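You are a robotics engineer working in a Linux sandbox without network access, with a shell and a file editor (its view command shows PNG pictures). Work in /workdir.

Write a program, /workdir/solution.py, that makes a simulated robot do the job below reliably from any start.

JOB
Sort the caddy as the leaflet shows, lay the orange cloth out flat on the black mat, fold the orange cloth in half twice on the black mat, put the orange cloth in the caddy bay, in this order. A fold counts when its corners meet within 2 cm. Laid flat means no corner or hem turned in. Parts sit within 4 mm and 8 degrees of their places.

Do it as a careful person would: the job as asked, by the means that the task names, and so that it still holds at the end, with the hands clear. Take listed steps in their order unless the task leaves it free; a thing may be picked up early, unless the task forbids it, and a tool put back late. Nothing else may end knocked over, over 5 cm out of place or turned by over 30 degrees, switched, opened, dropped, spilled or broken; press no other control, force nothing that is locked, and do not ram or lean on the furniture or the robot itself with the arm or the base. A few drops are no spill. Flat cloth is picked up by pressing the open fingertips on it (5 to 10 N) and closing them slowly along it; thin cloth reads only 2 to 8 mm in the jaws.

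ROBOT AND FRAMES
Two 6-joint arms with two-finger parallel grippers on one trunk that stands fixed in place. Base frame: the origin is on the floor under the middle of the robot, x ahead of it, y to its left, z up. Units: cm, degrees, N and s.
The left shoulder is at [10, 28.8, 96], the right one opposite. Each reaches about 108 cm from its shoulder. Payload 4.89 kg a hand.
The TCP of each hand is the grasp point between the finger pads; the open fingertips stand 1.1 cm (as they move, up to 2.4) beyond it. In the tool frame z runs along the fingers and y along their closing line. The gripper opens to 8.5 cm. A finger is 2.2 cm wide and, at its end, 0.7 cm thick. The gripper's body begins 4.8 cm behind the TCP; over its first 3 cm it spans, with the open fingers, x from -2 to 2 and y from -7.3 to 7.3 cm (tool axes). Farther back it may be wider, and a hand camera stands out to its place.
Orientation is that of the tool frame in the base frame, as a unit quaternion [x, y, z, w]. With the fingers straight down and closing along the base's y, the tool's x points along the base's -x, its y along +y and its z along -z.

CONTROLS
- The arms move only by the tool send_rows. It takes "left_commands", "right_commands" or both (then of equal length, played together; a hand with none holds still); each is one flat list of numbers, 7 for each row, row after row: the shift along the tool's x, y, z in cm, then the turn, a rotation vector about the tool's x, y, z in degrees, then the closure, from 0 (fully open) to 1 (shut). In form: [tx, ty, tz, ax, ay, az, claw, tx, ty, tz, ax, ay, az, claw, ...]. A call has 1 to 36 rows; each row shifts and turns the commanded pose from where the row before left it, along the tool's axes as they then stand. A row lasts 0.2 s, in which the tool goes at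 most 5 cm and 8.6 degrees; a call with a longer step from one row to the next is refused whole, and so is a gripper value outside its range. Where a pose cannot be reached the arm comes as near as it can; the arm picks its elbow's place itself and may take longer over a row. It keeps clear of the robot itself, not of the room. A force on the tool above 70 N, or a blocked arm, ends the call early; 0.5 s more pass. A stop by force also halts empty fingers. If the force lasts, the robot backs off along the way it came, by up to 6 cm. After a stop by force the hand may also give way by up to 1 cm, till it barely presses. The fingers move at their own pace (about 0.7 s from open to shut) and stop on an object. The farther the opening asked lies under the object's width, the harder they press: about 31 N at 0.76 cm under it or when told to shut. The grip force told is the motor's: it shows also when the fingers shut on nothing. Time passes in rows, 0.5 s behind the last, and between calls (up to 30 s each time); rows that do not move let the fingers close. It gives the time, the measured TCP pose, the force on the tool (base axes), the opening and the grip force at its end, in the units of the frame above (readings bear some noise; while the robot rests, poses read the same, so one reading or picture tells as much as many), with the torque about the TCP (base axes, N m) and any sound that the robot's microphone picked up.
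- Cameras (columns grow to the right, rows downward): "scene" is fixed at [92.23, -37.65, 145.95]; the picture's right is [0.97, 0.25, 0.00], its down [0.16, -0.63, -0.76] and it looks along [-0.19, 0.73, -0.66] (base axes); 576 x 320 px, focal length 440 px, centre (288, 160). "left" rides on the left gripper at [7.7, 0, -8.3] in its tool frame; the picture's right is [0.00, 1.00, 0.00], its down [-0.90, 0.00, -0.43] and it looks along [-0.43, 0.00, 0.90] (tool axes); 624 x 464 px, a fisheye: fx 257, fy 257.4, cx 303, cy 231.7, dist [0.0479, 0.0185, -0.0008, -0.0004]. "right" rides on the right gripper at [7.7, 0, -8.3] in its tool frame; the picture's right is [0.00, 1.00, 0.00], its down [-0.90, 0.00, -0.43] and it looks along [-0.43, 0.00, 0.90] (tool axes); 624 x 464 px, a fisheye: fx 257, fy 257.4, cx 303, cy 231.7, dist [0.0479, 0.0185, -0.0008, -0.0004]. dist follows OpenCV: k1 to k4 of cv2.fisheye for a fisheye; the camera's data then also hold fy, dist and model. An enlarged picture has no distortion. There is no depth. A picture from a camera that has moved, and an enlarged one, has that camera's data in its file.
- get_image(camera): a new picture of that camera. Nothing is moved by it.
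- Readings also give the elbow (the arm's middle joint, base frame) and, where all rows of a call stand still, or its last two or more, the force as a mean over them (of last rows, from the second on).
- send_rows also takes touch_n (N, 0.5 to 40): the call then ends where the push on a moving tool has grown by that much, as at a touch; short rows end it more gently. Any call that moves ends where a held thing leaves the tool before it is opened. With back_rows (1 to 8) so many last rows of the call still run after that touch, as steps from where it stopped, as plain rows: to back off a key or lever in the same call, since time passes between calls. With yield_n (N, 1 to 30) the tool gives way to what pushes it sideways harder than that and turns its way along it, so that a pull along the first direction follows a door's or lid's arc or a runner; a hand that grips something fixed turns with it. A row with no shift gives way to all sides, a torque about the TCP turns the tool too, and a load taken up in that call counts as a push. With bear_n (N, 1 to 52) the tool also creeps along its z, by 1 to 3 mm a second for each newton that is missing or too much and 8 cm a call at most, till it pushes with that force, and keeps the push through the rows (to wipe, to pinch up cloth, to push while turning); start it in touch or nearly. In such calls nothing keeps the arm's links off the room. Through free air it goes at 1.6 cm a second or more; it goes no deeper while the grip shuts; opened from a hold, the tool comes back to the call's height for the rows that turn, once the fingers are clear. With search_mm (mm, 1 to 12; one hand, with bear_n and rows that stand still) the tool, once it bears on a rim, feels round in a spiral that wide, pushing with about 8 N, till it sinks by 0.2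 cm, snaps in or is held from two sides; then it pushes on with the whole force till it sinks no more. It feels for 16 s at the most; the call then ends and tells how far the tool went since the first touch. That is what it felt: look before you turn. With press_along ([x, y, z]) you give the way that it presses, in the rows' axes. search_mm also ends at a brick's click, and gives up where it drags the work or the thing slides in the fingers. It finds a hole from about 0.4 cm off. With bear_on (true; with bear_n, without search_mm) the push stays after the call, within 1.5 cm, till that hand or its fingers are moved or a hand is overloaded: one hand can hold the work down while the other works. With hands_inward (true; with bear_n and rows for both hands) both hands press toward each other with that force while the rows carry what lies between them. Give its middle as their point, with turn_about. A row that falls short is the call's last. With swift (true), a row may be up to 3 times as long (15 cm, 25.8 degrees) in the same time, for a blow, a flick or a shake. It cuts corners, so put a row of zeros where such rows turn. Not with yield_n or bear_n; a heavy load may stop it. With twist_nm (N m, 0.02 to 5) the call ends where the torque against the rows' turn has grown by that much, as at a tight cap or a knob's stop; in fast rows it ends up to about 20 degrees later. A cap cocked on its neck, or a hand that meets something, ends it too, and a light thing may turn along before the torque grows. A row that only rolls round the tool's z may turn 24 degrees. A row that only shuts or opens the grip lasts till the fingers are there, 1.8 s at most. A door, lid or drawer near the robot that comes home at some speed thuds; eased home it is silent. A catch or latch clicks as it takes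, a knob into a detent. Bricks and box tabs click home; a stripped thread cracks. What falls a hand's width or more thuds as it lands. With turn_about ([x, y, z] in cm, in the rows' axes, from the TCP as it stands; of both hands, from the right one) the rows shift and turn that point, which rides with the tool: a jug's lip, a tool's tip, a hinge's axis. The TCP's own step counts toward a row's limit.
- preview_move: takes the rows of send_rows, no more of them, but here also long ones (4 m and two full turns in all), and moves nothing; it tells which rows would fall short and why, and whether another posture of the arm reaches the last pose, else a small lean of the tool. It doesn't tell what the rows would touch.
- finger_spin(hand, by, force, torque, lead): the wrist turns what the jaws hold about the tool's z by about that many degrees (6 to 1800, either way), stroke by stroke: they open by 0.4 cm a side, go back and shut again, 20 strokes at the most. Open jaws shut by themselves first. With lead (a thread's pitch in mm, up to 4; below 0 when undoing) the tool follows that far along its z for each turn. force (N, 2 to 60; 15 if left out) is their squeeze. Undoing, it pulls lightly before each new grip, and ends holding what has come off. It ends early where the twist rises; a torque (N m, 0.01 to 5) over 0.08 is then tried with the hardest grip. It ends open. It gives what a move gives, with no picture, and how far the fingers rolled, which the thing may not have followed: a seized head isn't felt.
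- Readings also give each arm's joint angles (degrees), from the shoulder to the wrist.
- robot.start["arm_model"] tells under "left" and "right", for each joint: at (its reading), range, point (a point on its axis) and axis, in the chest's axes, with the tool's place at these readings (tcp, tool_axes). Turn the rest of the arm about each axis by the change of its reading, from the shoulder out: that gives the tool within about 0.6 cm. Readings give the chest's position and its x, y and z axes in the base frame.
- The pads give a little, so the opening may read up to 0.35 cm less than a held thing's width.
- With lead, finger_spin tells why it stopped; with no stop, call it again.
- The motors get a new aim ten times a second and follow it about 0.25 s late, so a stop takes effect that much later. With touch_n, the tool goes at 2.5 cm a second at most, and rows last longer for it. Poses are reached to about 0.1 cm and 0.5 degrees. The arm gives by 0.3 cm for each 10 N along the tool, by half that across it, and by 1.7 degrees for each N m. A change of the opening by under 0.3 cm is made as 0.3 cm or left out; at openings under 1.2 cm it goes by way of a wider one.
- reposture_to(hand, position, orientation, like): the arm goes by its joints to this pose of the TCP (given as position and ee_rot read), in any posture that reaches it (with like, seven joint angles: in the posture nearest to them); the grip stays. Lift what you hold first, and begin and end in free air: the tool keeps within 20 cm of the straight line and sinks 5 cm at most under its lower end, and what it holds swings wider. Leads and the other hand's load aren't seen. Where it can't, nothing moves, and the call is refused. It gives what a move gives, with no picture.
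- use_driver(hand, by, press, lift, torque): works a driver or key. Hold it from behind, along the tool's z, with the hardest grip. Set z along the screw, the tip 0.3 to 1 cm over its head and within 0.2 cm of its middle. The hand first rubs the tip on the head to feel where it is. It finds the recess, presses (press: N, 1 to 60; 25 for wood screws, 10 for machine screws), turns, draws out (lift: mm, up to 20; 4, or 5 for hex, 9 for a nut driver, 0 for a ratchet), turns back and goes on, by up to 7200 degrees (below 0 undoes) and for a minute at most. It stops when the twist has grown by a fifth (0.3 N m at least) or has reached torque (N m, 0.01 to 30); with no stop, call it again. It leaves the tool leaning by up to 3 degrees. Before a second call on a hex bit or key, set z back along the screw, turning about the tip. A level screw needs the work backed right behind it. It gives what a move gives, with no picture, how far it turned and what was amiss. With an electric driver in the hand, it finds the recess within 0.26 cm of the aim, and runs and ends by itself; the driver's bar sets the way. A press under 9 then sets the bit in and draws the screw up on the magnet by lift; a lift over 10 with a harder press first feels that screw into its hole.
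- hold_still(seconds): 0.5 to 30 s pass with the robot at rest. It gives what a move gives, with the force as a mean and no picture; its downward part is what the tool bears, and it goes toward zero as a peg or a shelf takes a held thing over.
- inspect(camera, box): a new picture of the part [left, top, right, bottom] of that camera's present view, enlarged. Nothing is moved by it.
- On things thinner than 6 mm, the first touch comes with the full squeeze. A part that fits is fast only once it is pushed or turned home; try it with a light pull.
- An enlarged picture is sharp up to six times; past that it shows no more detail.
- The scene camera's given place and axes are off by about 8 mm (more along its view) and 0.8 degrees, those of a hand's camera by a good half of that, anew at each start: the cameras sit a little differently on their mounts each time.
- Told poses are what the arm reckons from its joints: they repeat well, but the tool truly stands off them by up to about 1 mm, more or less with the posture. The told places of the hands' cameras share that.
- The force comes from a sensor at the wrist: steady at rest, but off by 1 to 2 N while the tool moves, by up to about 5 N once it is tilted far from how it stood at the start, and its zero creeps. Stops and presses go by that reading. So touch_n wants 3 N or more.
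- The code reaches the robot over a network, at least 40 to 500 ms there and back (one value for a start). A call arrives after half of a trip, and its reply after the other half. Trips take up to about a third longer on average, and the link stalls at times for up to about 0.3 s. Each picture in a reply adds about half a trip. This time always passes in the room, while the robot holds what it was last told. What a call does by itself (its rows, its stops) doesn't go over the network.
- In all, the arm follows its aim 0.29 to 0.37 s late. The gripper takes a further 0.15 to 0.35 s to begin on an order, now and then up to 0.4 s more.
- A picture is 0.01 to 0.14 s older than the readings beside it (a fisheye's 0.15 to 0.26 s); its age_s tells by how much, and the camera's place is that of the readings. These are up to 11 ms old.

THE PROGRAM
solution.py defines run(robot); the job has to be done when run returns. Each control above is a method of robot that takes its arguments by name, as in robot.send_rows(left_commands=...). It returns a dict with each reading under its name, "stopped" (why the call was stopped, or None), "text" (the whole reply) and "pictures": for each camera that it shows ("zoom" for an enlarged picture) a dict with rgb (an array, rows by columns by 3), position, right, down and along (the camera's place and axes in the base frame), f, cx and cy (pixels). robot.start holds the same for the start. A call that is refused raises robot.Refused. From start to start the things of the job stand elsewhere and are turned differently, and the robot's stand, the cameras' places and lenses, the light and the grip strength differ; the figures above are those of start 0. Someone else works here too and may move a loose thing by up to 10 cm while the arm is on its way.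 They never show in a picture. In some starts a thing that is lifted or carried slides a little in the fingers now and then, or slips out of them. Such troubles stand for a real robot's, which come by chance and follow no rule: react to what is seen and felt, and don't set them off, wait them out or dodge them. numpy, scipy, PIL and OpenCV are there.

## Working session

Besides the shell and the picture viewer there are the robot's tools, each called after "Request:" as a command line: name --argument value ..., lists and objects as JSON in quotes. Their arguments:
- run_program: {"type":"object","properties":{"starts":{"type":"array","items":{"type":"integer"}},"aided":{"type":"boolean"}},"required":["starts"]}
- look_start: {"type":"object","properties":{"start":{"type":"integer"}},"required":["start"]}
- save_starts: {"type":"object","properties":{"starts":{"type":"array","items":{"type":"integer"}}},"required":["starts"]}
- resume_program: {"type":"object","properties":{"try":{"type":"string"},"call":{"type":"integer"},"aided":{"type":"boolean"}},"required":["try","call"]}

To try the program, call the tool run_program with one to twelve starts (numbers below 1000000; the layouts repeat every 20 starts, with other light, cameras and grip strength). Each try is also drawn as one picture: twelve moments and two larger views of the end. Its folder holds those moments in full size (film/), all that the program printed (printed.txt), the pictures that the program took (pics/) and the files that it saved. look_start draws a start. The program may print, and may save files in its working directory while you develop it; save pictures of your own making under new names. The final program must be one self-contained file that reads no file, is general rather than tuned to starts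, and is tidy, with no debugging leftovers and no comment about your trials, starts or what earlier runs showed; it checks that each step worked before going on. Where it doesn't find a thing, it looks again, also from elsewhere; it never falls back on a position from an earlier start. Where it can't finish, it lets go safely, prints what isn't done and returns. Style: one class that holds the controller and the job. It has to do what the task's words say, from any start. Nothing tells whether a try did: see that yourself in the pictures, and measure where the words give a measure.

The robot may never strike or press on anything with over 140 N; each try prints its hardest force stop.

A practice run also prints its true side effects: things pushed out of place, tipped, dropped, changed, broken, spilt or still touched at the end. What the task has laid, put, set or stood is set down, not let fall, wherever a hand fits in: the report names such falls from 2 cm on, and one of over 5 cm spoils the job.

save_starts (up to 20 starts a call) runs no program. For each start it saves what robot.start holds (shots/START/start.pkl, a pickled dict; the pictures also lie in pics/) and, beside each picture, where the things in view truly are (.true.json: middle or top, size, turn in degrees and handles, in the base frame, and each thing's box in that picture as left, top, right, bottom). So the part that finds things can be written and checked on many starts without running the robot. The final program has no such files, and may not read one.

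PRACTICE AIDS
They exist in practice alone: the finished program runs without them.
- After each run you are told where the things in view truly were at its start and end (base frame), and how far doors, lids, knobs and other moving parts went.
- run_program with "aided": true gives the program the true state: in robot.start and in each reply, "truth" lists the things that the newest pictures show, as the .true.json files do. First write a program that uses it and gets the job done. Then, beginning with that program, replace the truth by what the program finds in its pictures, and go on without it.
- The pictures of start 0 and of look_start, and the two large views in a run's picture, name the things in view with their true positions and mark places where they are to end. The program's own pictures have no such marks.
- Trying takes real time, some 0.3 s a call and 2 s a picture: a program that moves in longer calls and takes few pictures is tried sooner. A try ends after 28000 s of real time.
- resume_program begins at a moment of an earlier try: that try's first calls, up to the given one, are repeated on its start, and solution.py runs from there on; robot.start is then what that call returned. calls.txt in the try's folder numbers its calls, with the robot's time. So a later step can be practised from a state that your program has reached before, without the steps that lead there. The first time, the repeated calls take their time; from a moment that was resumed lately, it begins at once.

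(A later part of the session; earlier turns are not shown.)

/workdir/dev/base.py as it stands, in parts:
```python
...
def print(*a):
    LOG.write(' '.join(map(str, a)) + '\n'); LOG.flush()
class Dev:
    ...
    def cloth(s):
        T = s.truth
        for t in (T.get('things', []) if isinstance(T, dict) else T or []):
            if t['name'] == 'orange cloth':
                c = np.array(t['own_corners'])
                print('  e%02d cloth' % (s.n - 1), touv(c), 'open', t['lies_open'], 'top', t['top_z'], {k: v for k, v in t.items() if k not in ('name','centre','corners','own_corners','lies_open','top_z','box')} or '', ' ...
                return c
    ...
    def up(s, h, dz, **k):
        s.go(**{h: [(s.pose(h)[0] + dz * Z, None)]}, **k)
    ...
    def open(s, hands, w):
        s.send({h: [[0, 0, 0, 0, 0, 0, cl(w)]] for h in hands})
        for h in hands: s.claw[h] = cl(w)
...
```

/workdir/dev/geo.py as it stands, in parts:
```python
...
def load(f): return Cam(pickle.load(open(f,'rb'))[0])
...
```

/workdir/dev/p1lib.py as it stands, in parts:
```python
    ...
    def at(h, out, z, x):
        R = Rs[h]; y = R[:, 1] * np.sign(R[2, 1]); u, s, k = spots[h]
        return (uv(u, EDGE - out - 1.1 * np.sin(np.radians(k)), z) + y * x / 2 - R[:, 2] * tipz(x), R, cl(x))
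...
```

View /workdir/v/m.png

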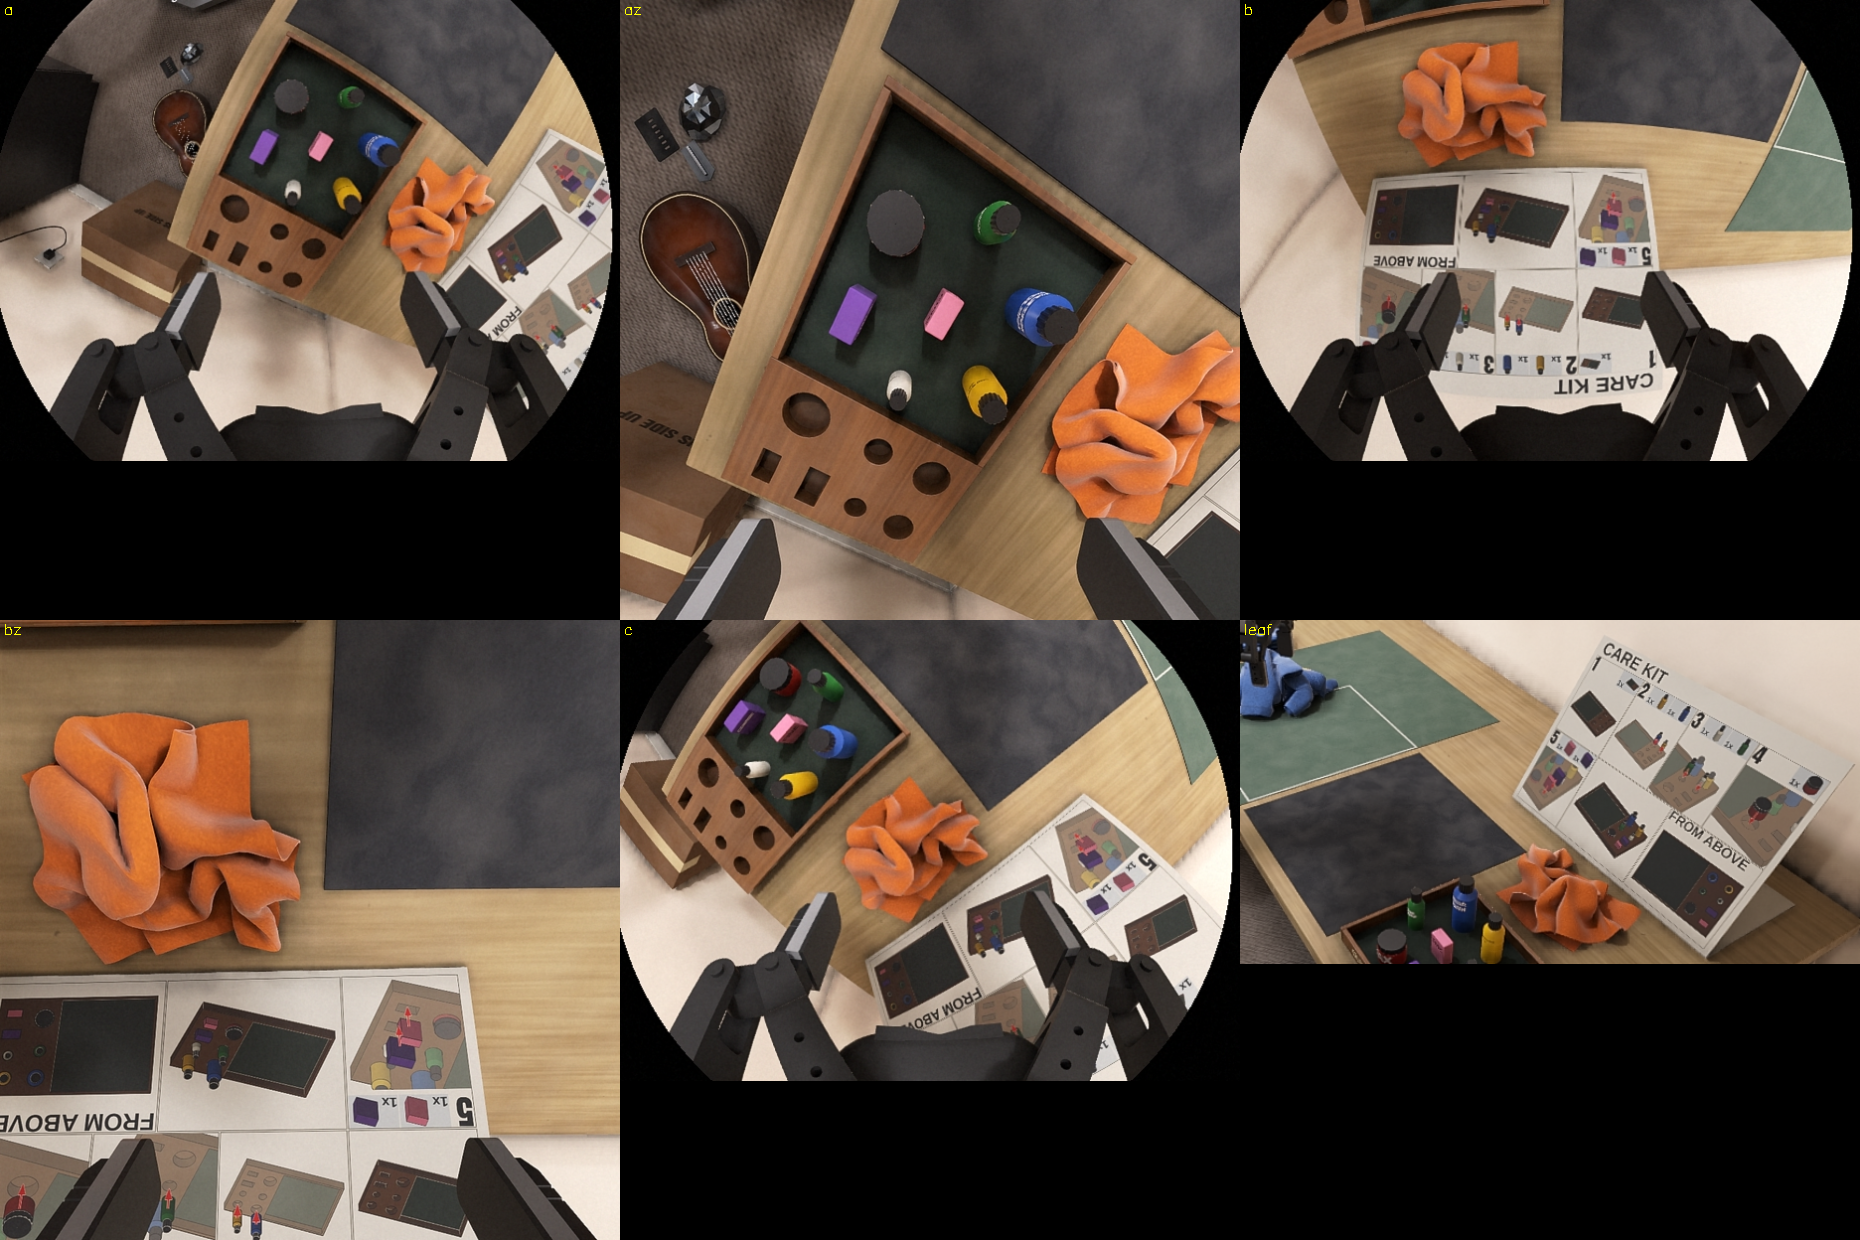

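```bash
mkdir -p /workdir/src && cd /workdir && cat > src/00_head.py <<'EOF'
"""Sorts the care-kit caddy, then lays out, folds and stows the orange cloth.

Once the black mat is found, all places are in the mat's frame: the origin in the middle
of its top, x to the right along the table's edge, y away from the robot, z up. Lengths
are in cm and angles in degrees.
"""
import itertools
from collections import namedtuple

import cv2
import numpy as np
from scipy import ndimage, optimize
from scipy.spatial.transform import Rotation

X, Y, Z = np.eye(3)
HANDS = ('left', 'right')
FULL_OPENING = 8.53

MAT_SIZE = (33.0, 35.0)
BAY_SIZE = (18.8, 18.8)
BAY_FLOOR = 0.5
CADDY_TOP = 2.4
HOLE_PLAY = 0.25

View = namedtuple('View', 'rgb origin axes focal centre dist')
EOF
cat > src/10_geom.py <<'EOF'


# ---------------------------------------------------------------- geometry

def unit(vector):
    return vector / np.linalg.norm(vector, axis=-1, keepdims=True)


def level(vector):
    """The vector without its upward part."""
    return np.asarray(vector, float) * [1, 1, 0]


def span(vector):
    """Length of the vector as seen from above."""
    return np.linalg.norm(np.asarray(vector)[..., :2], axis=-1)


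def heading(vector):
    return np.degrees(np.arctan2(vector[1], vector[0]))


def wrap(angle, period=360):
    return (angle + period / 2) % period - period / 2


def spin(angle):
    """Turn about the upright."""
    return Rotation.from_euler('z', angle, degrees=True).as_matrix()


def attitude(yaw, pitch=0.0, roll=0.0):
    """Tool axes: fingers down and closing across yaw, swung along it by pitch, across by roll."""
    swing = Rotation.from_euler('ZYX', [yaw, -pitch, roll], degrees=True).as_matrix()
    return swing @ np.diag([-1.0, 1.0, -1.0])


def finger_length(opening):
    """How far the fingertips stand beyond the TCP."""
    return np.sqrt(5.75 ** 2 - (3.7 - (FULL_OPENING - opening) / 2) ** 2) - 3.3


def tcp_over(tip, axes, opening=0.0):
    """The TCP that puts the fingertips' middle over tip and their lowest edge at its height."""
    rise = 1.1 * abs(axes[2, 0]) + (opening / 2 + 0.7) * abs(axes[2, 1])
    return tip - axes[:, 2] * finger_length(opening) + rise * Z


def outline(size, count=96):
    """Points and normals round a circle (diameter,) or a rectangle (length, width)."""
    if len(size) == 1:
        angles = np.linspace(0, 2 * np.pi, count, endpoint=False)
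        normals = np.c_[np.cos(angles), np.sin(angles), 0 * angles]
        return normals * size[0] / 2, normals
    half = np.r_[size, 0] / 2
    normals = np.repeat([X, Y, -X, -Y], count // 4, axis=0)
    along = np.tile(np.linspace(-0.92, 0.92, count // 4), 4)[:, None]
    return (normals + np.cross(Z, normals) * along) * half, normals


# ---------------------------------------------------------------- pictures

def bend(view, angle):
    """Distance from the picture's centre, in focal lengths, of a ray this far off the axis."""
    if view.dist is None:
        return np.tan(np.minimum(angle, 1.5))
    return angle * np.polyval([*view.dist[::-1], 1], angle ** 2)


def project(view, points):
    local = (points - view.origin) @ view.axes
    radius = span(local) + 1e-9
    scale = bend(view, np.arctan2(radius, local[..., 2])) / radius
    return local[..., :2] * scale[..., None] * view.focal + view.centre


def rays(view, pixels):
    offset = (np.asarray(pixels, float) - view.centre) / view.focal
    radius = span(offset) + 1e-9
    table = np.linspace(0, 1.45, 2000)
    angle = np.interp(radius, bend(view, table), table)
    across = offset * (np.sin(angle) / radius)[..., None]
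    return np.concatenate([across, np.cos(angle)[..., None]], -1) @ view.axes.T


def on_plane(view, pixels, height):
    """Where the pixels' rays meet a level plane."""
    way = rays(view, pixels)
    return view.origin + way * ((height - view.origin[2]) / way[..., 2])[..., None]


def plan(view, centre, reach, scale):
    """The view redrawn on the level plane through centre, and the place of each pixel."""
    steps = np.arange(-round(reach * scale), round(reach * scale) + 1) / scale
    xs, ys = np.meshgrid(steps, steps)
    places = centre + np.dstack([xs, ys, 0 * xs])
    pixels = project(view, places).astype(np.float32)
    shrink = view.focal[0] / np.linalg.norm(centre - view.origin) / scale
    rgb = cv2.GaussianBlur(view.rgb, (0, 0), shrink / 2) if shrink > 1.3 else view.rgb
    return cv2.remap(rgb, pixels[..., 0], pixels[..., 1], cv2.INTER_LINEAR), places


def edge_field(rgb, floor):
    """Edges as complex numbers: twice the normal's angle, and a strength that saturates."""
    logs = cv2.GaussianBlur(np.log(rgb + np.float32(15)), (0, 0), 1.0)
    slope = cv2.Sobel(logs, -1, 1, 0) / 8 + 1j * cv2.Sobel(logs, -1, 0, 1) / 8
    field = (slope ** 2).mean(2)
    strength = np.sqrt(np.abs(field)) + 1e-9
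    return field / strength / (strength + floor) * ndimage.minimum_filter(rgb.any(2), 7)


def match_outline(view, centre, size, reach, scale, yaws=(0.0,), allowed=None, floor=0.02):
    """Best fit of a level outline within reach of centre: its middle, yaw and score (0 to 1).

    allowed(rgb, places) may tell where the middle can lie.
    """
    rim = np.linalg.norm(size) / 2 + 4 / scale
    rgb, places = plan(view, centre, reach + rim, scale)
    field = edge_field(rgb, floor)
    free = span(places - centre) <= reach
    if allowed is not None:
        free &= allowed(rgb, places)
    points, normals = outline(size)
    mid = int(rim * scale)

    def turned(yaw):
        turn = spin(yaw).T
        return (points @ turn)[:, 1::-1] * scale, (normals @ turn @ [1, -1j, 0]) ** 2 / len(points)

    best = (-np.inf, 0, 0, 0)
    for yaw in yaws:
        cells, weights = turned(yaw)
        kernel = np.zeros((2 * mid + 1,) * 2, complex)
        np.add.at(kernel, tuple(np.round(cells + mid).astype(int).T), weights)
        score = cv2.filter2D(field.real, -1, kernel.real) - cv2.filter2D(field.imag, -1, kernel.imag)
        score = np.where(free, score, -1)
        best = max(best, (score.max(), *np.unravel_index(score.argmax(), score.shape), yaw))
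    if best[0] <= 0:
        return centre, 0.0, 0.0

    def misfit(guess):
        cells, weights = turned(guess[2])
        return -(ndimage.map_coordinates(field, (cells + guess[:2]).T, order=1) @ weights).real

    start = np.array(best[1:], float)
    fit = optimize.minimize(misfit, start, method='Nelder-Mead', options={
        'initial_simplex': np.vstack([start, start + np.eye(3)]), 'xatol': 0.03, 'fatol': 1e-3})
    row, column, yaw = fit.x
    return places[0, 0] + np.array([column, row, 0]) / scale, yaw * (len(size) > 1), -fit.fun
EOF
cat > /tmp/t1.py <<'EOF'
import pickle,time
exec(open('src/00_head.py').read()+open('src/10_geom.py').read())
def mk(p):
    u,_,vt=np.linalg.svd(np.array([p['right'],p['down'],p['along']],float).T)
    return View(p['rgb'],np.array(p['position'],float),u@vt,np.array([p['f'],p.get('fy',p['f'])]),np.array([p['cx'],p['cy']]),np.array(p['dist']) if p.get('model')=='fisheye' else None)
def black(rgb,places):
    dark=(rgb.max(2)<110)&(np.ptp(rgb,axis=2)<25)&rgb.any(2)
    return ndimage.uniform_filter(dark*1.,20)>.85
for k in range(20):
    s=pickle.load(open(f'shots/{k}/start.pkl','rb')); t=time.time()
    for n in ('scene','left'):
        v=mk(s['pictures'][n])
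        r=[match_outline(v,np.array([60,0,z]),MAT_SIZE,75,1,np.arange(0,180,6),black,.05) for z in np.arange(56,92,3.)]
        r.sort(key=lambda a:-a[2]); print(k,n,r[0][0].round(1),round(r[0][1],1),[round(a[2],2) for a in r[:6]],round(time.time()-t,1),end=' | ')
    print()
EOF
python3 /tmp/t1.py; python3 -c "
import pickle
s=pickle.load(open('/workdir/shots/0/start.pkl','rb')); print(s['arm_model']['left']); print({k:v for k,v in s['pictures']['left'].items() if k!='rgb'}); print(s.keys())
p=pickle.load(open('/workdir/runs/003_start0/az.pkl','rb'))[0]; print({k:v for k,v in p.items() if k!='rgb'})"
```

```text
0 scene [65.3 47.2 71. ] 135.1 [np.float64(0.66), np.float64(0.65), np.float64(0.61), np.float64(0.58), np.float64(0.54), np.float64(0.52)] 13.5 | 0 left [65.8 45.1 74. ] 135.7 [np.float64(0.66), np.float64(0.57), np.float64(0.51), np.float64(0.46), np.float64(0.43), np.float64(0.43)] 28.7 | 
1 scene [64.6 46.1 71. ] 135.7 [np.float64(0.72), np.float64(0.7), np.float64(0.68), np.float64(0.63), np.float64(0.58), np.float64(0.52)] 14.7 | 1 left [67.3 43.8 74. ] 47.6 [np.float64(0.54), np.float64(0.51), np.float64(0.47), np.float64(0.45), np.float64(0.45), np.float64(0.41)] 29.6 | 
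2 scene [65.1 45.5 74. ] 134.5 [np.float64(0.72), np.float64(0.7), np.float64(0.69), np.float64(0.61), np.float64(0.59), np.float64(0.51)] 13.6 | 2 left [66.5 44.8 74. ] 135.4 [np.float64(0.65), np.float64(0.55), np.float64(0.54), np.float64(0.41), np.float64(0.41), np.float64(0.41)] 26.9 | 
3 scene [66.5 47.  71. ] 135.7 [np.float64(0.73), np.float64(0.71), np.float64(0.7), np.float64(0.63), np.float64(0.61), np.float64(0.53)] 12.7 | 3 left [66.6 45.  74. ] 135.6 [np.float64(0.7), np.float64(0.65), np.float64(0.59), np.float64(0.45), np.float64(0.42), np.float64(0.4)] 25.8 | 
4 scene [66.1 46.5 71. ] 134.5 [np.float64(0.7), np.float64(0.68), np.float64(0.68), np.float64(0.6), np.float64(0.59), np.float64(0.54)] 13.5 | 4 left [65.9 44.4 74. ] 134.4 [np.float64(0.56), np.float64(0.53), np.float64(0.46), np.float64(0.42), np.float64(0.42), np.float64(0.42)] 26.2 | 
5 scene [67.6 46.  71. ] 135.8 [np.float64(0.71), np.float64(0.7), np.float64(0.67), np.float64(0.62), np.float64(0.56), np.float64(0.52)] 12.3 | 5 left [67.1 45.  74. ] 135.7 [np.float64(0.57), np.float64(0.52), np.float64(0.45), np.float64(0.43), np.float64(0.42), np.float64(0.41)] 23.4 | 
6 scene [65. 50. 74.] 135.7 [np.float64(0.71), np.float64(0.69), np.float64(0.67), np.float64(0.58), np.float64(0.57), np.float64(0.49)] 11.3 | 6 left [68.9 44.5 71. ] 134.6 [np.float64(0.53), np.float64(0.51), np.float64(0.42), np.float64(0.42), np.float64(0.41), np.float64(0.41)] 24.4 | 
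7 scene [64.9 47.9 71. ] 135.9 [np.float64(0.7), np.float64(0.7), np.float64(0.66), np.float64(0.63), np.float64(0.57), np.float64(0.56)] 11.6 | 7 left [67.2 44.4 74. ] 134.7 [np.float64(0.74), np.float64(0.65), np.float64(0.6), np.float64(0.58), np.float64(0.46), np.float64(0.45)] 24.4 | 
8 scene [65.6 45.  74. ] 135.7 [np.float64(0.67), np.float64(0.64), np.float64(0.6), np.float64(0.53), np.float64(0.51), np.float64(0.49)] 12.9 | 8 left [66.9 44.6 74. ] 134.6 [np.float64(0.74), np.float64(0.66), np.float64(0.65), np.float64(0.52), np.float64(0.47), np.float64(0.41)] 26.4 | 
9 scene [64.4 49.1 71. ] 135.5 [np.float64(0.69), np.float64(0.67), np.float64(0.63), np.float64(0.57), np.float64(0.52), np.float64(0.52)] 13.4 | 9 left [66.1 44.5 74. ] 134.6 [np.float64(0.73), np.float64(0.66), np.float64(0.61), np.float64(0.5), np.float64(0.46), np.float64(0.42)] 26.7 | 
10 scene [64.7 48.2 71. ] 136.3 [np.float64(0.71), np.float64(0.71), np.float64(0.66), np.float64(0.65), np.float64(0.53), np.float64(0.52)] 13.8 | 10 left [68.1 44.5 71. ] 134.8 [np.float64(0.68), np.float64(0.65), np.float64(0.56), np.float64(0.5), np.float64(0.42), np.float64(0.41)] 27.5 | 
11 scene [65.  46.3 71. ] 134.2 [np.float64(0.65), np.float64(0.65), np.float64(0.61), np.float64(0.58), np.float64(0.54), np.float64(0.5)] 13.7 | 11 left [67.4 44.1 71. ] 135.4 [np.float64(0.59), np.float64(0.51), np.float64(0.4), np.float64(0.39), np.float64(0.39), np.float64(0.37)] 27.4 | 
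12 scene [66.7 45.  74. ] 136.0 [np.float64(0.7), np.float64(0.68), np.float64(0.67), np.float64(0.61), np.float64(0.59), np.float64(0.51)] 13.5 | 12 left [68.8 45.  71. ] 49.1 [np.float64(0.49), np.float64(0.46), np.float64(0.43), np.float64(0.41), np.float64(0.4), np.float64(0.4)] 26.7 | 
13 scene [64.5 49.  71. ] 135.8 [np.float64(0.71), np.float64(0.69), np.float64(0.68), np.float64(0.6), np.float64(0.57), np.float64(0.51)] 13.8 | 13 left [67.5 44.1 74. ] 135.4 [np.float64(0.75), np.float64(0.63), np.float64(0.63), np.float64(0.47), np.float64(0.44), np.float64(0.42)] 26.7 | 
14 scene [66.7 47.  71. ] 135.8 [np.float64(0.71), np.float64(0.69), np.float64(0.68), np.float64(0.61), np.float64(0.57), np.float64(0.52)] 13.1 | 14 left [66.1 44.9 74. ] 135.4 [np.float64(0.63), np.float64(0.54), np.float64(0.54), np.float64(0.4), np.float64(0.4), np.float64(0.39)] 22.9 | 
15 scene [65.5 45.  71. ] 135.8 [np.float64(0.72), np.float64(0.71), np.float64(0.68), np.float64(0.64), np.float64(0.58), np.float64(0.53)] 9.2 | 15 left [67.  44.7 74. ] 134.3 [np.float64(0.75), np.float64(0.67), np.float64(0.61), np.float64(0.55), np.float64(0.43), np.float64(0.43)] 18.2 | 
16 scene [63.  47.7 74. ] 134.2 [np.float64(0.68), np.float64(0.65), np.float64(0.62), np.float64(0.59), np.float64(0.51), np.float64(0.46)] 9.0 | 16 left [67.1 44.8 74. ] 135.9 [np.float64(0.66), np.float64(0.65), np.float64(0.61), np.float64(0.47), np.float64(0.46), np.float64(0.43)] 17.9 | 
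17 scene [64.8 48.1 71. ] 135.6 [np.float64(0.66), np.float64(0.63), np.float64(0.61), np.float64(0.51), np.float64(0.48), np.float64(0.48)] 8.9 | 17 left [67.4 44.8 71. ] 135.2 [np.float64(0.71), np.float64(0.69), np.float64(0.6), np.float64(0.53), np.float64(0.45), np.float64(0.44)] 17.6 | 
18 scene [65.6 46.9 71. ] 135.9 [np.float64(0.72), np.float64(0.71), np.float64(0.67), np.float64(0.61), np.float64(0.53), np.float64(0.52)] 8.5 | 18 left [66.2 44.6 74. ] 134.8 [np.float64(0.62), np.float64(0.58), np.float64(0.52), np.float64(0.43), np.float64(0.42), np.float64(0.41)] 17.2 | 
19 scene [67.1 46.9 74. ] 134.5 [np.float64(0.71), np.float64(0.69), np.float64(0.68), np.float64(0.61), np.float64(0.61), np.float64(0.56)] 9.7 | 19 left [66.4 44.9 74. ] 135.4 [np.float64(0.63), np.float64(0.62), np.float64(0.49), np.float64(0.47), np.float64(0.42), np.float64(0.4)] 19.0 | 
{'at': [-16.6, -4.0, 0.0, 110.09, 106.07, 90.0, -16.61], 'range': [[-170.0, 170.0], [-95.0, 112.0], [0.0, 0.0], [2.0, 164.0], [-66.0, 273.0], [-170.0, 170.0], [-175.0, 175.0]], 'point': [[6.0, 42.0, 0.0], [9.94, 28.78, 0.0], [9.94, 28.78, 0.0], [3.36, 40.48, 42.4], [39.45, 51.24, 31.53], [43.08, 39.07, 31.53], [52.66, 41.93, 21.52]], 'axis': [[0.0, 0.0, -1.0], [-0.2857, 0.9583, 0.0], [0.0, 0.0, 0.0], [-0.2857, 0.9583, 0.0], [0.2857, -0.9583, 0.0], [0.9583, 0.2857, -0.0005], [0.0005, 0.0001, 1.0]], 'slides': [False, False, False, False, False, False, False], 'tcp': [52.65, 41.93, 7.32], 'tool_axes': [[-1.0, 0.0001, 0.0005], [0.0001, 1.0, -0.0001], [-0.0005, -0.0001, -1.0]]}
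{'position': array([ 44.95,  41.91, 111.63]), 'right': array([-0.001,  1.   , -0.   ]), 'down': array([9.023e-01, 9.000e-04, 4.311e-01]), 'along': array([ 4.311e-01,  4.000e-04, -9.023e-01]), 'f': 257.0, 'cx': 303.0, 'cy': 231.7, 'fy': 257.4, 'dist': array([ 0.0479,  0.0185, -0.0008, -0.0004]), 'model': 'fisheye', 'age_s': 0.181}
dict_keys(['stopped', 'text', 'time_s', 'left_position', 'left_ee_rot', 'left_contact_force', 'left_wrist_torque', 'left_opening', 'left_grip_force', 'left_joint angles', 'left_elbow', 'right_position', 'right_ee_rot', 'right_contact_force', 'right_wrist_torque', 'right_opening', 'right_grip_force', 'right_joint angles', 'right_elbow', 'chest position', 'chest axes', 'pictures', 'arm_model'])
{'position': array([ 77.59,  19.95, 108.29]), 'right': array([ 0.2568,  0.9665, -0.0011]), 'down': array([ 0.8722, -0.2312,  0.4312]), 'along': array([ 0.4164, -0.1117, -0.9023]), 'f': 400.4, 'cx': 293.7, 'cy': 452.4, 'age_s': 0.174}
```

```bash
cd /workdir && cat > src/30_ctrl.py <<'EOF'


class Job:
    """The robot's controller and the job that it does."""

    def __init__(self, robot):
        self.robot = robot
        self.state = robot.start
        self.arms = robot.start['arm_model']
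        self.origin, self.axes = np.zeros(3), np.eye(3)
        self.asked = {hand: self.opening(hand) for hand in HANDS}
        self.mount_error = np.zeros(6)
        self.scene_picture = robot.start['pictures']['scene']
        position, axes = self.pose()
        eye = self.to_view(robot.start['pictures']['left'])
        self.eye = eye._replace(origin=(eye.origin - position) @ axes, axes=axes.T @ eye.axes)
        self.table_edge = None
        self.bay = None
        self.bay_yaw = None
        self.holes = {}
        self.places = {}

    # ------------------------------------------------------------ readings

    def local(self, point):
        return (np.asarray(point, float) - self.origin) @ self.axes

    def pose(self, hand='left'):
        axes = Rotation.from_quat(self.state[hand + '_ee_rot']).as_matrix()
        return self.local(self.state[hand + '_position']), self.axes.T @ axes

    def opening(self, hand='left'):
        return self.state[hand + '_opening']

    def joints(self, hand, position, axes):
        """Joint angles that reach a pose with the elbow still bent, or None."""
        arm = self.arms[hand]
        used = np.linalg.norm(arm['axis'], axis=1) > 0.5
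        rest, limits, points, pivots = (np.array(arm[key])[used] for key in ('at', 'range', 'point', 'axis'))
        chest = np.array(self.state['chest axes']) @ self.axes
        position, axes = chest @ (position - self.local(self.state['chest position'])), chest @ axes
        angles = rest.copy()
        for _ in range(40):
            turns = Rotation.from_rotvec(unit(pivots) * (angles - rest)[:, None], degrees=True).as_matrix()
            turn, shift, lines = np.eye(3), np.zeros(3), []
            for step, point, pivot in zip(turns, points, pivots):
                lines.append((turn @ point + shift, turn @ pivot))
                turn, shift = turn @ step, shift + turn @ (point - step @ point)
            tcp = turn @ arm['tcp'] + shift
            twist = Rotation.from_matrix(axes @ np.array(arm['tool_axes']) @ turn.T).as_rotvec()
            miss = np.r_[position - tcp, 20 * twist]
            if np.linalg.norm(miss) < 0.05:
                angles[-1] = wrap(angles[-1])
                free = np.minimum(angles - limits[:, 0], limits[:, 1] - angles)
                return angles if free.min() > 5 and free[2] > 14 else None
            anchors, ways = np.moveaxis(lines, 1, 0)
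            jacobian = np.vstack([np.cross(ways, tcp - anchors).T, 20 * ways.T])
            change = np.degrees(jacobian.T @ np.linalg.solve(jacobian @ jacobian.T + np.eye(6), miss))
            angles += change * min(1, 20 / np.abs(change).max())
        return None

    # ------------------------------------------------------------ motion

    def send(self, rows, **options):
        """Plays rows {hand: [(shift, turn, opening)]}; False if they were stopped."""
        for first in range(0, max(map(len, rows.values())), 36):
            commands = {
                hand + '_commands': [
                    float(number) for shift, turn, opening in listed[first:first + 36]
                    for number in (*shift, *turn, np.clip(1 - opening / FULL_OPENING, 0, 1))]
                for hand, listed in rows.items()}
            self.state = self.robot.send_rows(**commands, **options)
            if self.state['stopped']:
                return False
        return True

    def move_hands(self, ways, step=4.0, turn=7.5, **options):
        """Takes hands together through ways {hand: [(position, axes[, opening])]} of one length."""
        poses = {hand: self.pose(hand) for hand in ways}
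        rows = {hand: [] for hand in ways}
        for goals in zip(*ways.values()):
            legs = [(goal[0] - poses[hand][0],
                     Rotation.from_matrix(poses[hand][1].T @ goal[1]).as_rotvec(degrees=True))
                    for hand, goal in zip(ways, goals)]
            count = 1 + int(max(max(np.linalg.norm(shift) / step, np.linalg.norm(twist) / turn)
                                for shift, twist in legs))
            for hand, goal, (shift, twist) in zip(ways, goals, legs):
                if len(goal) > 2:
                    self.asked[hand] = goal[2]
                axes = poses[hand][1]
                for _ in range(count):
                    rows[hand].append((shift @ axes / count, twist / count, self.asked[hand]))
                    axes = axes @ Rotation.from_rotvec(twist / count, degrees=True).as_matrix()
                poses[hand] = goal[:2]
        return self.send(rows, **options)

    def move(self, *way, hand='left', **options):
        return self.move_hands({hand: way}, **options)

    def shift(self, by, hands=('left',), **options):
        return self.move_hands({hand: [(self.pose(hand)[0] + by, self.pose(hand)[1])] for hand in hands},
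                               **options)

    def grip(self, *openings, hands=('left',), **options):
        """Steps the fingers through the openings while the arms stand still."""
        self.asked.update(dict.fromkeys(hands, openings[-1]))
        return self.send({hand: [(0 * Z, 0 * Z, opening) for opening in openings] for hand in hands},
                         **options)

    def touch_down(self, depth, hand='left', force=3.0):
        """Lowers a hand by depth at most; True if it met something."""
        return not self.shift(-depth * Z, [hand], step=0.3, touch_n=force)

    def is_at(self, position, hand='left', within=0.8):
        return np.linalg.norm(self.pose(hand)[0] - position) < within

    def travel(self, position, axes, opening=None, hand='left', height=15.0):
        """Goes to a pose by way of a safe height, rolling the wrist the way round that is free."""
        here, held = self.pose(hand)
        angles = self.joints(hand, position, axes)
        if angles is None:
            raise RuntimeError('a place is out of reach')
        start, end = (np.r_[point[:2], max(point[2], height)] for point in (here, position))
        opening = self.asked[hand] if opening is None else opening
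        way = [(start, held)] if start[2] > here[2] + 0.5 else []
        roll = angles[-1] - self.state[hand + '_joint angles'][-1]
        if abs(roll) > 120:
            half = Rotation.from_euler('z', -roll / 2, degrees=True).as_matrix()
            way.append(((start + end) / 2, held @ half, opening))
        self.move(*way, (end, axes, opening), (position, axes), hand=hand)
        if not self.is_at(position, hand):
            self.move((position, axes, opening), hand=hand, step=2)
        if not self.is_at(position, hand):
            raise RuntimeError('an arm did not reach its place')

    def park(self):
        """Takes the right hand back beside the trunk, clear of the left arm."""
        axes = self.axes.T @ attitude(20)
        self.travel(self.local([48, -22, 100]), axes, hand='right', height=self.local([0, 0, 90])[2])

    # ------------------------------------------------------------ cameras

    def to_view(self, picture, error=np.zeros(6)):
        axes = Rotation.from_matrix(np.column_stack([picture[key] for key in ('right', 'down', 'along')]))
        view = View(picture['rgb'], self.local(picture['position']), self.axes.T @ axes.as_matrix(),
                    np.array([picture['f'], picture.get('fy', picture['f'])]),
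                    np.array([picture['cx'], picture['cy']]),
                    picture['dist'] if picture.get('model') == 'fisheye' else None)
        return remount(view, error)

    def look(self, point, radius, camera='left'):
        """An enlarged view of the level square round point."""
        if camera == 'left':
            position, axes = self.pose()
            whole = self.eye._replace(origin=position + axes @ self.eye.origin, axes=axes @ self.eye.axes)
        else:
            whole = self.to_view(self.scene_picture)
        pixels = project(whole, point + outline((2 * radius, 2 * radius))[0])
        limit = np.array(whole.rgb.shape[1::-1])
        low = np.clip(pixels.min(0), 0, limit - 40)
        high = np.clip(pixels.max(0), low + 40, limit)
        picture = self.robot.inspect(camera=camera, box=[int(v) for v in (*low, *high)])['pictures']['zoom']
        return self.to_view(picture, self.mount_error * (camera == 'left'))

    def look_down(self, point, height, radius, axes):
        """Puts the left camera straight over point and looks at it."""
        self.travel(point + height * Z - axes @ self.eye.origin, axes, FULL_OPENING)
        self.grip(FULL_OPENING)
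        return self.look(point, radius)
EOF
cat >> src/10_geom.py <<'EOF'


def remount(view, error):
    """The view with its camera shifted by error[:3] and turned by error[3:], in its own axes."""
    turn = Rotation.from_rotvec(error[3:], degrees=True).as_matrix()
    return view._replace(origin=view.origin + view.axes @ error[:3], axes=view.axes @ turn)


def is_black(rgb, places):
    """Where a plan at one pixel a cm is black far and wide."""
    dark = (rgb.max(2) < 110) & (np.ptp(rgb, axis=2) < 25) & rgb.any(2)
    return ndimage.uniform_filter(dark.astype(float), 20) > 0.85
EOF
cat > src/40_survey.py <<'EOF'

    # ------------------------------------------------------------ survey

    def set_frame(self, middle, yaw):
        self.origin = self.origin + self.axes @ middle
        self.axes = self.axes @ spin(yaw)

    def spot_mat(self):
        """Sets a rough frame from whichever camera shows the mat; its size tells its height."""
        square = (np.mean(MAT_SIZE),) * 2
        for camera in ('scene', 'left', 'right'):
            view = self.to_view(self.robot.get_image(camera=camera)['pictures'][camera])
            middle, yaw, score = max(
                (match_outline(view, np.array([60, 0, height]), square, 70, 1, range(0, 90, 9), is_black, 0.05)
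                 for height in range(58, 92, 4)), key=lambda fit: fit[2])
            if score > 0.5:
                ahead = heading(middle) - 90
                return self.set_frame(middle, ahead + wrap(yaw - ahead, 90))
        raise RuntimeError('the black mat was not found')
EOF
cat > src/dbg.py <<'EOF'


import pickle as _pk, time as _tm, traceback as _tb
_LOG = open('log.txt', 'w')
def log(*a):
    _LOG.write(' '.join(str(np.round(x, 2).tolist()) if isinstance(x, (np.ndarray, np.floating, float)) else str(x) for x in a) + '\n'); _LOG.flush()


class _Spy:
    def __init__(s, r):
        s._r = r; s.start = r.start; s.n = 0; s.calls = 0; s.truth = None; s.job = None
    def __getattr__(s, name):
        f = getattr(s._r, name)
        def call(**k):
            r = f(**k); s.calls += 1
            if name in ('inspect', 'get_image'):
                s.truth = r.get('truth'); s.n += 1
                p = r['pictures']['zoom' if name == 'inspect' else k['camera']]
                j = s.job
                _pk.dump(dict(pic=p, truth=s.truth, cam=k['camera'], frame=(j.origin, j.axes), err=j.mount_error,
                              state={a: b for a, b in j.state.items() if a not in ('pictures', 'arm_model')}), open('p%03d.pkl' % s.n, 'wb'))
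                log('  #%d pic p%03d' % (s.calls, s.n), k['camera'])
            elif r.get('stopped') and 'touch' not in r['stopped'][:60]:
                log('  #%d STOP' % s.calls, r['stopped'][:150])
            return r
        return call
EOF
cat > /tmp/run1.py <<'EOF'


def run(robot):
    spy = _Spy(robot); j = Job(spy); spy.job = j
    try:
        j.park(); j.spot_mat(); log(j.origin, j.axes)
        for yaw in (-85, 0, 90, 180):
            j.travel(np.array([10, -4, 27.]), attitude(yaw), FULL_OPENING); j.grip(FULL_OPENING)
            log(j.state['time_s'], j.pose()[0], j.state['left_joint angles'])
            j.look(np.array([12, 0, 0.]), 24)
        j.look_down(np.array([0, 0, 0.]), 36, 25, attitude(180, -25))
        j.look_down(np.array([18, 4, 0.]), 30, 25, attitude(0, -25))
        j.look_down(np.array([28, -6, 0.]), 34, 22, attitude(180, -25))
        # true frame for the data collection
        j.origin = np.array([66.5, 44.6, 74.2]); j.axes = spin(-45)
        j.look_down(np.array([28, -6, .5]), 30, 13, attitude(180, -25))
        j.look_down(np.array([42.5, -6, 2.4]), 24, 11, attitude(180, -28))
        for u, v in ((61.1, 79.2), (55, 79.2), (61.1, 74.7), (55, 73.9), (55.1, 67.2), (61.3, 66), (61, 70.3)):
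            j.look_down(np.array([u - 15.5, v - 78.5, 2.4]), 22, 4.5, attitude(180, -28))
            log(j.state['time_s'], j.pose()[0], j.state['left_joint angles'])
        for u, v in ((46.8, 78.3), (40.2, 78.3), (50.1, 72.6), (36.9, 72.6), (40.2, 66.9), (43.5, 72.6), (46.8, 66.9)):
            j.look_down(np.array([u - 15.5, v - 78.5, 4.5]), 20, 4.5, attitude(180, -28))
            log(j.state['time_s'], j.pose()[0], j.state['left_joint angles'])
    except Exception:
        log(_tb.format_exc())
EOF
cat src/00_head.py src/10_geom.py src/30_ctrl.py src/40_survey.py src/dbg.py /tmp/run1.py > solution.py
cat > /tmp/t2.py <<'EOF'
import pickle,time,os
os.chdir('/tmp')
exec(open('/workdir/solution.py').read())
class R: pass
for k in (0,7):
    r=R(); r.start=pickle.load(open(f'/workdir/shots/{k}/start.pkl','rb')); r.get_image=lambda camera:r.start
    j=Job(r); t=time.time(); j.spot_mat(); print(j.origin,j.axes.round(2),time.time()-t)
    print(j.joints('right',j.local([48,-22,100]),j.axes.T@attitude(20)), r.start['right_joint angles'],j.joints('right',*j.pose('right')))
    for yaw in (-85,0,90,180): print(j.joints('left',np.array([10,-4,27.]),attitude(yaw)), j.joints('right',np.array([0,-24,10.]),attitude(yaw)))
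    j.origin = np.array([66.5, 44.6, 74.2]); j.axes = spin(-45)
    for h in (15,18,22):
      for pt in (25,28,32,36):
        a=attitude(180,-pt); print(h,pt,j.joints('left',np.array([45.6,.7,2.4+h])-a@j.eye.origin,a))
    for pt in (20,25,28,32): a=attitude(180,-pt); print(pt,j.joints('left',np.array([45.6,.7,5.5]),a))
EOF
python3 /tmp/t2.py
```

```text
[64.99011579 48.3760939  70.        ] [[ 0.72  0.7   0.  ]
 [-0.7   0.72  0.  ]
 [ 0.    0.    1.  ]] 2.578407049179077
[  8.72034866  -2.67280968 113.98324029 111.30785566  90.00482923
 -11.25791369] [23.8, 17.7, 0.0, 89.4, 107.2, 89.9, 23.8] [ 23.82  17.67  89.42 107.16  89.93  23.84]
[  -9.05481715   21.47626971   89.96959855  111.45735653   89.99825697
 -138.21466851] None
[ -9.05401566  21.47305753  89.97208739 111.45942038  89.99719899
 -53.21729292] [ 50.84271089  59.37538699  50.67967746 110.06611346  90.00089026
  95.01129665]
[ -9.05712453  21.48260677  89.95946454 111.45356265  89.99714495
  36.77912015] [ 50.8479361   59.39660151  50.63884753 110.04037543  90.00156666
   5.01612102]
[ -9.06080736  21.47659721  89.97210452 111.46171662  89.99428693
 126.76687906] [ 50.84581023  59.40440056  50.6209819  110.02387005  90.0024037
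 -84.98596357]
15 25 [  4.15597795  65.60585218  45.49794352 130.558886    73.94340982
 141.90679938]
15 28 [  3.90453551  65.8023435   46.85965046 134.52041861  72.01282286
 142.38426297]
15 32 [  3.5936772   66.30718767  48.26727803 139.70908783  69.47133202
 143.19269364]
15 36 [  3.31296899  67.1774689   49.01747205 144.68384216  66.98008968
 144.21357044]
18 25 [  4.15593689  63.67522263  44.78089976 127.9117321   73.94324412
 141.90689764]
18 28 [  3.90449396  63.77402485  46.31784206 131.95066778  72.01265888
 142.38433117]
18 32 [  3.59358991  64.1569013   47.95001573 137.24177957  69.47109948
 143.19269393]
18 36 [  3.31296591  64.90992921  48.92504602 142.32388557  66.9800708
 144.21357107]
22 25 [  4.1558429   61.46271791  43.11864342 124.03842338  73.9429374
 141.90720797]
22 28 [  3.9044112   61.41427134  44.91643812 128.1906333   72.01238351
 142.38459473]
22 32 [  3.59347214  61.61604992  46.87466943 133.62643627  69.4707843
 143.19288394]
22 36 [  3.31296037  62.20217148  48.15880146 138.84995862  66.98004722
 144.21359603]
20 [  6.41066152  75.75137151  24.14853361 115.80003575  77.67512406
 143.12255916]
25 [  5.6171427   72.57686183  32.90741569 125.31490158  74.43852771
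 143.33683926]
28 [  5.14218351  71.34933958  36.91428357 130.47558417  72.48218714
 143.58976678]
32 [  4.5141759   70.25458836  41.31376471 136.99537919  69.86782615
 144.08350959]
[65.66668424 45.02373498 74.        ] [[ 0.74  0.68  0.  ]
 [-0.68  0.74  0.  ]
 [ 0.    0.    1.  ]] 2.3515419960021973
[  8.69534954  -2.65932539 114.00192454 111.35671804  90.00291214
 -11.30024095] [24.3, 16.4, 0.0, 82.2, 98.6, 90.0, 24.3] [24.35 16.4  82.22 98.6  89.98 24.3 ]
[  -6.00909656   21.35018688   84.03367299  105.38549146   90.0048075
 -133.67761056] None
[ -6.01469647  21.3445746   84.04205858 105.38975639  90.0046153
 -48.68327237] [ 48.53505749  52.90602855  57.15152936 110.07293876  89.99868575
  91.20695151]
[ -6.01401482  21.33088332  84.06869307 105.40740168  90.0028015
  41.31325484] [ 48.53758548  52.91402663  57.13542731 110.06089293  89.99905407
   1.20930461]
[ -5.99911809  21.32694725  84.09701093 105.43607938  89.99719931
 131.30315214] [ 48.53746762  52.90696606  57.14923761 110.06936444  89.99898603
 -88.79054302]
15 25 [  4.12235677  65.74207872  45.2377401  130.40627771  73.95000783
 141.88997954]
15 28 [  3.87081595  65.93500854  46.60836457 134.37457723  72.01960215
 142.36899228]
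15 32 [  3.55880768  66.44667567  48.00302884 139.55504217  69.47496087
 143.1792036 ]
15 36 [  3.27600245  67.23776441  48.91054591 144.62435073  66.97812019
 144.19604393]
18 25 [  4.1223511   63.81369594  44.51822655 127.75845744  73.94998529
 141.88999497]
18 28 [  3.87081119  63.9076259   46.06677335 131.80565125  72.01957868
 142.369002  ]
18 32 [  3.55880305  64.29577116  47.68917579 137.09030548  69.47493095
 143.17920532]
18 36 [  3.27599686  64.97080221  48.81927829 142.26612061  66.97807643
 144.19603622]
22 25 [  4.1223358   61.60950789  42.84144089 123.87774309  73.94993949
 141.89005282]
22 28 [  3.87079885  61.55350404  44.6564103  128.04136484  72.01953725
 142.36905193]
22 32 [  3.55879237  61.75821631  46.60971259 133.4734364   69.47488726
 143.1792471 ]
22 36 [  3.27598602  62.26418478  48.0537747  138.79411869  66.97802146
 144.19607102]
20 [  6.40978231  75.76003315  24.18410927 115.84917254  77.68621942
 143.14081144]
25 [  5.61691728  72.6111156   32.88751891 125.33095773  74.45146348
 143.35504292]
28 [  5.14225579  71.38635706  36.88776131 130.48727035  72.49603654
 143.608038  ]
32 [  4.51458844  70.29235626  41.2847171  137.00536147  69.88279563
 144.10194387]
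```

```bash
cd /workdir && python3 - <<'EOF'
s=open('src/30_ctrl.py').read()
s=s.replace("""            half = Rotation.from_euler('z', -roll / 2, degrees=True).as_matrix()
            way.append(((start + end) / 2, held @ half, opening))""","""            sense = np.dot(self.arms[hand]['axis'][-1], self.arms[hand]['tool_axes'][2])
            way.append(((start + end) / 2, held @ spin(sense * roll / 2), opening))""").replace("height=15.0","height=13.0")
open('src/30_ctrl.py','w').write(s)
EOF
cat src/00_head.py src/10_geom.py src/30_ctrl.py src/40_survey.py src/dbg.py /tmp/run1.py > solution.py
```

```text
(no output)
```

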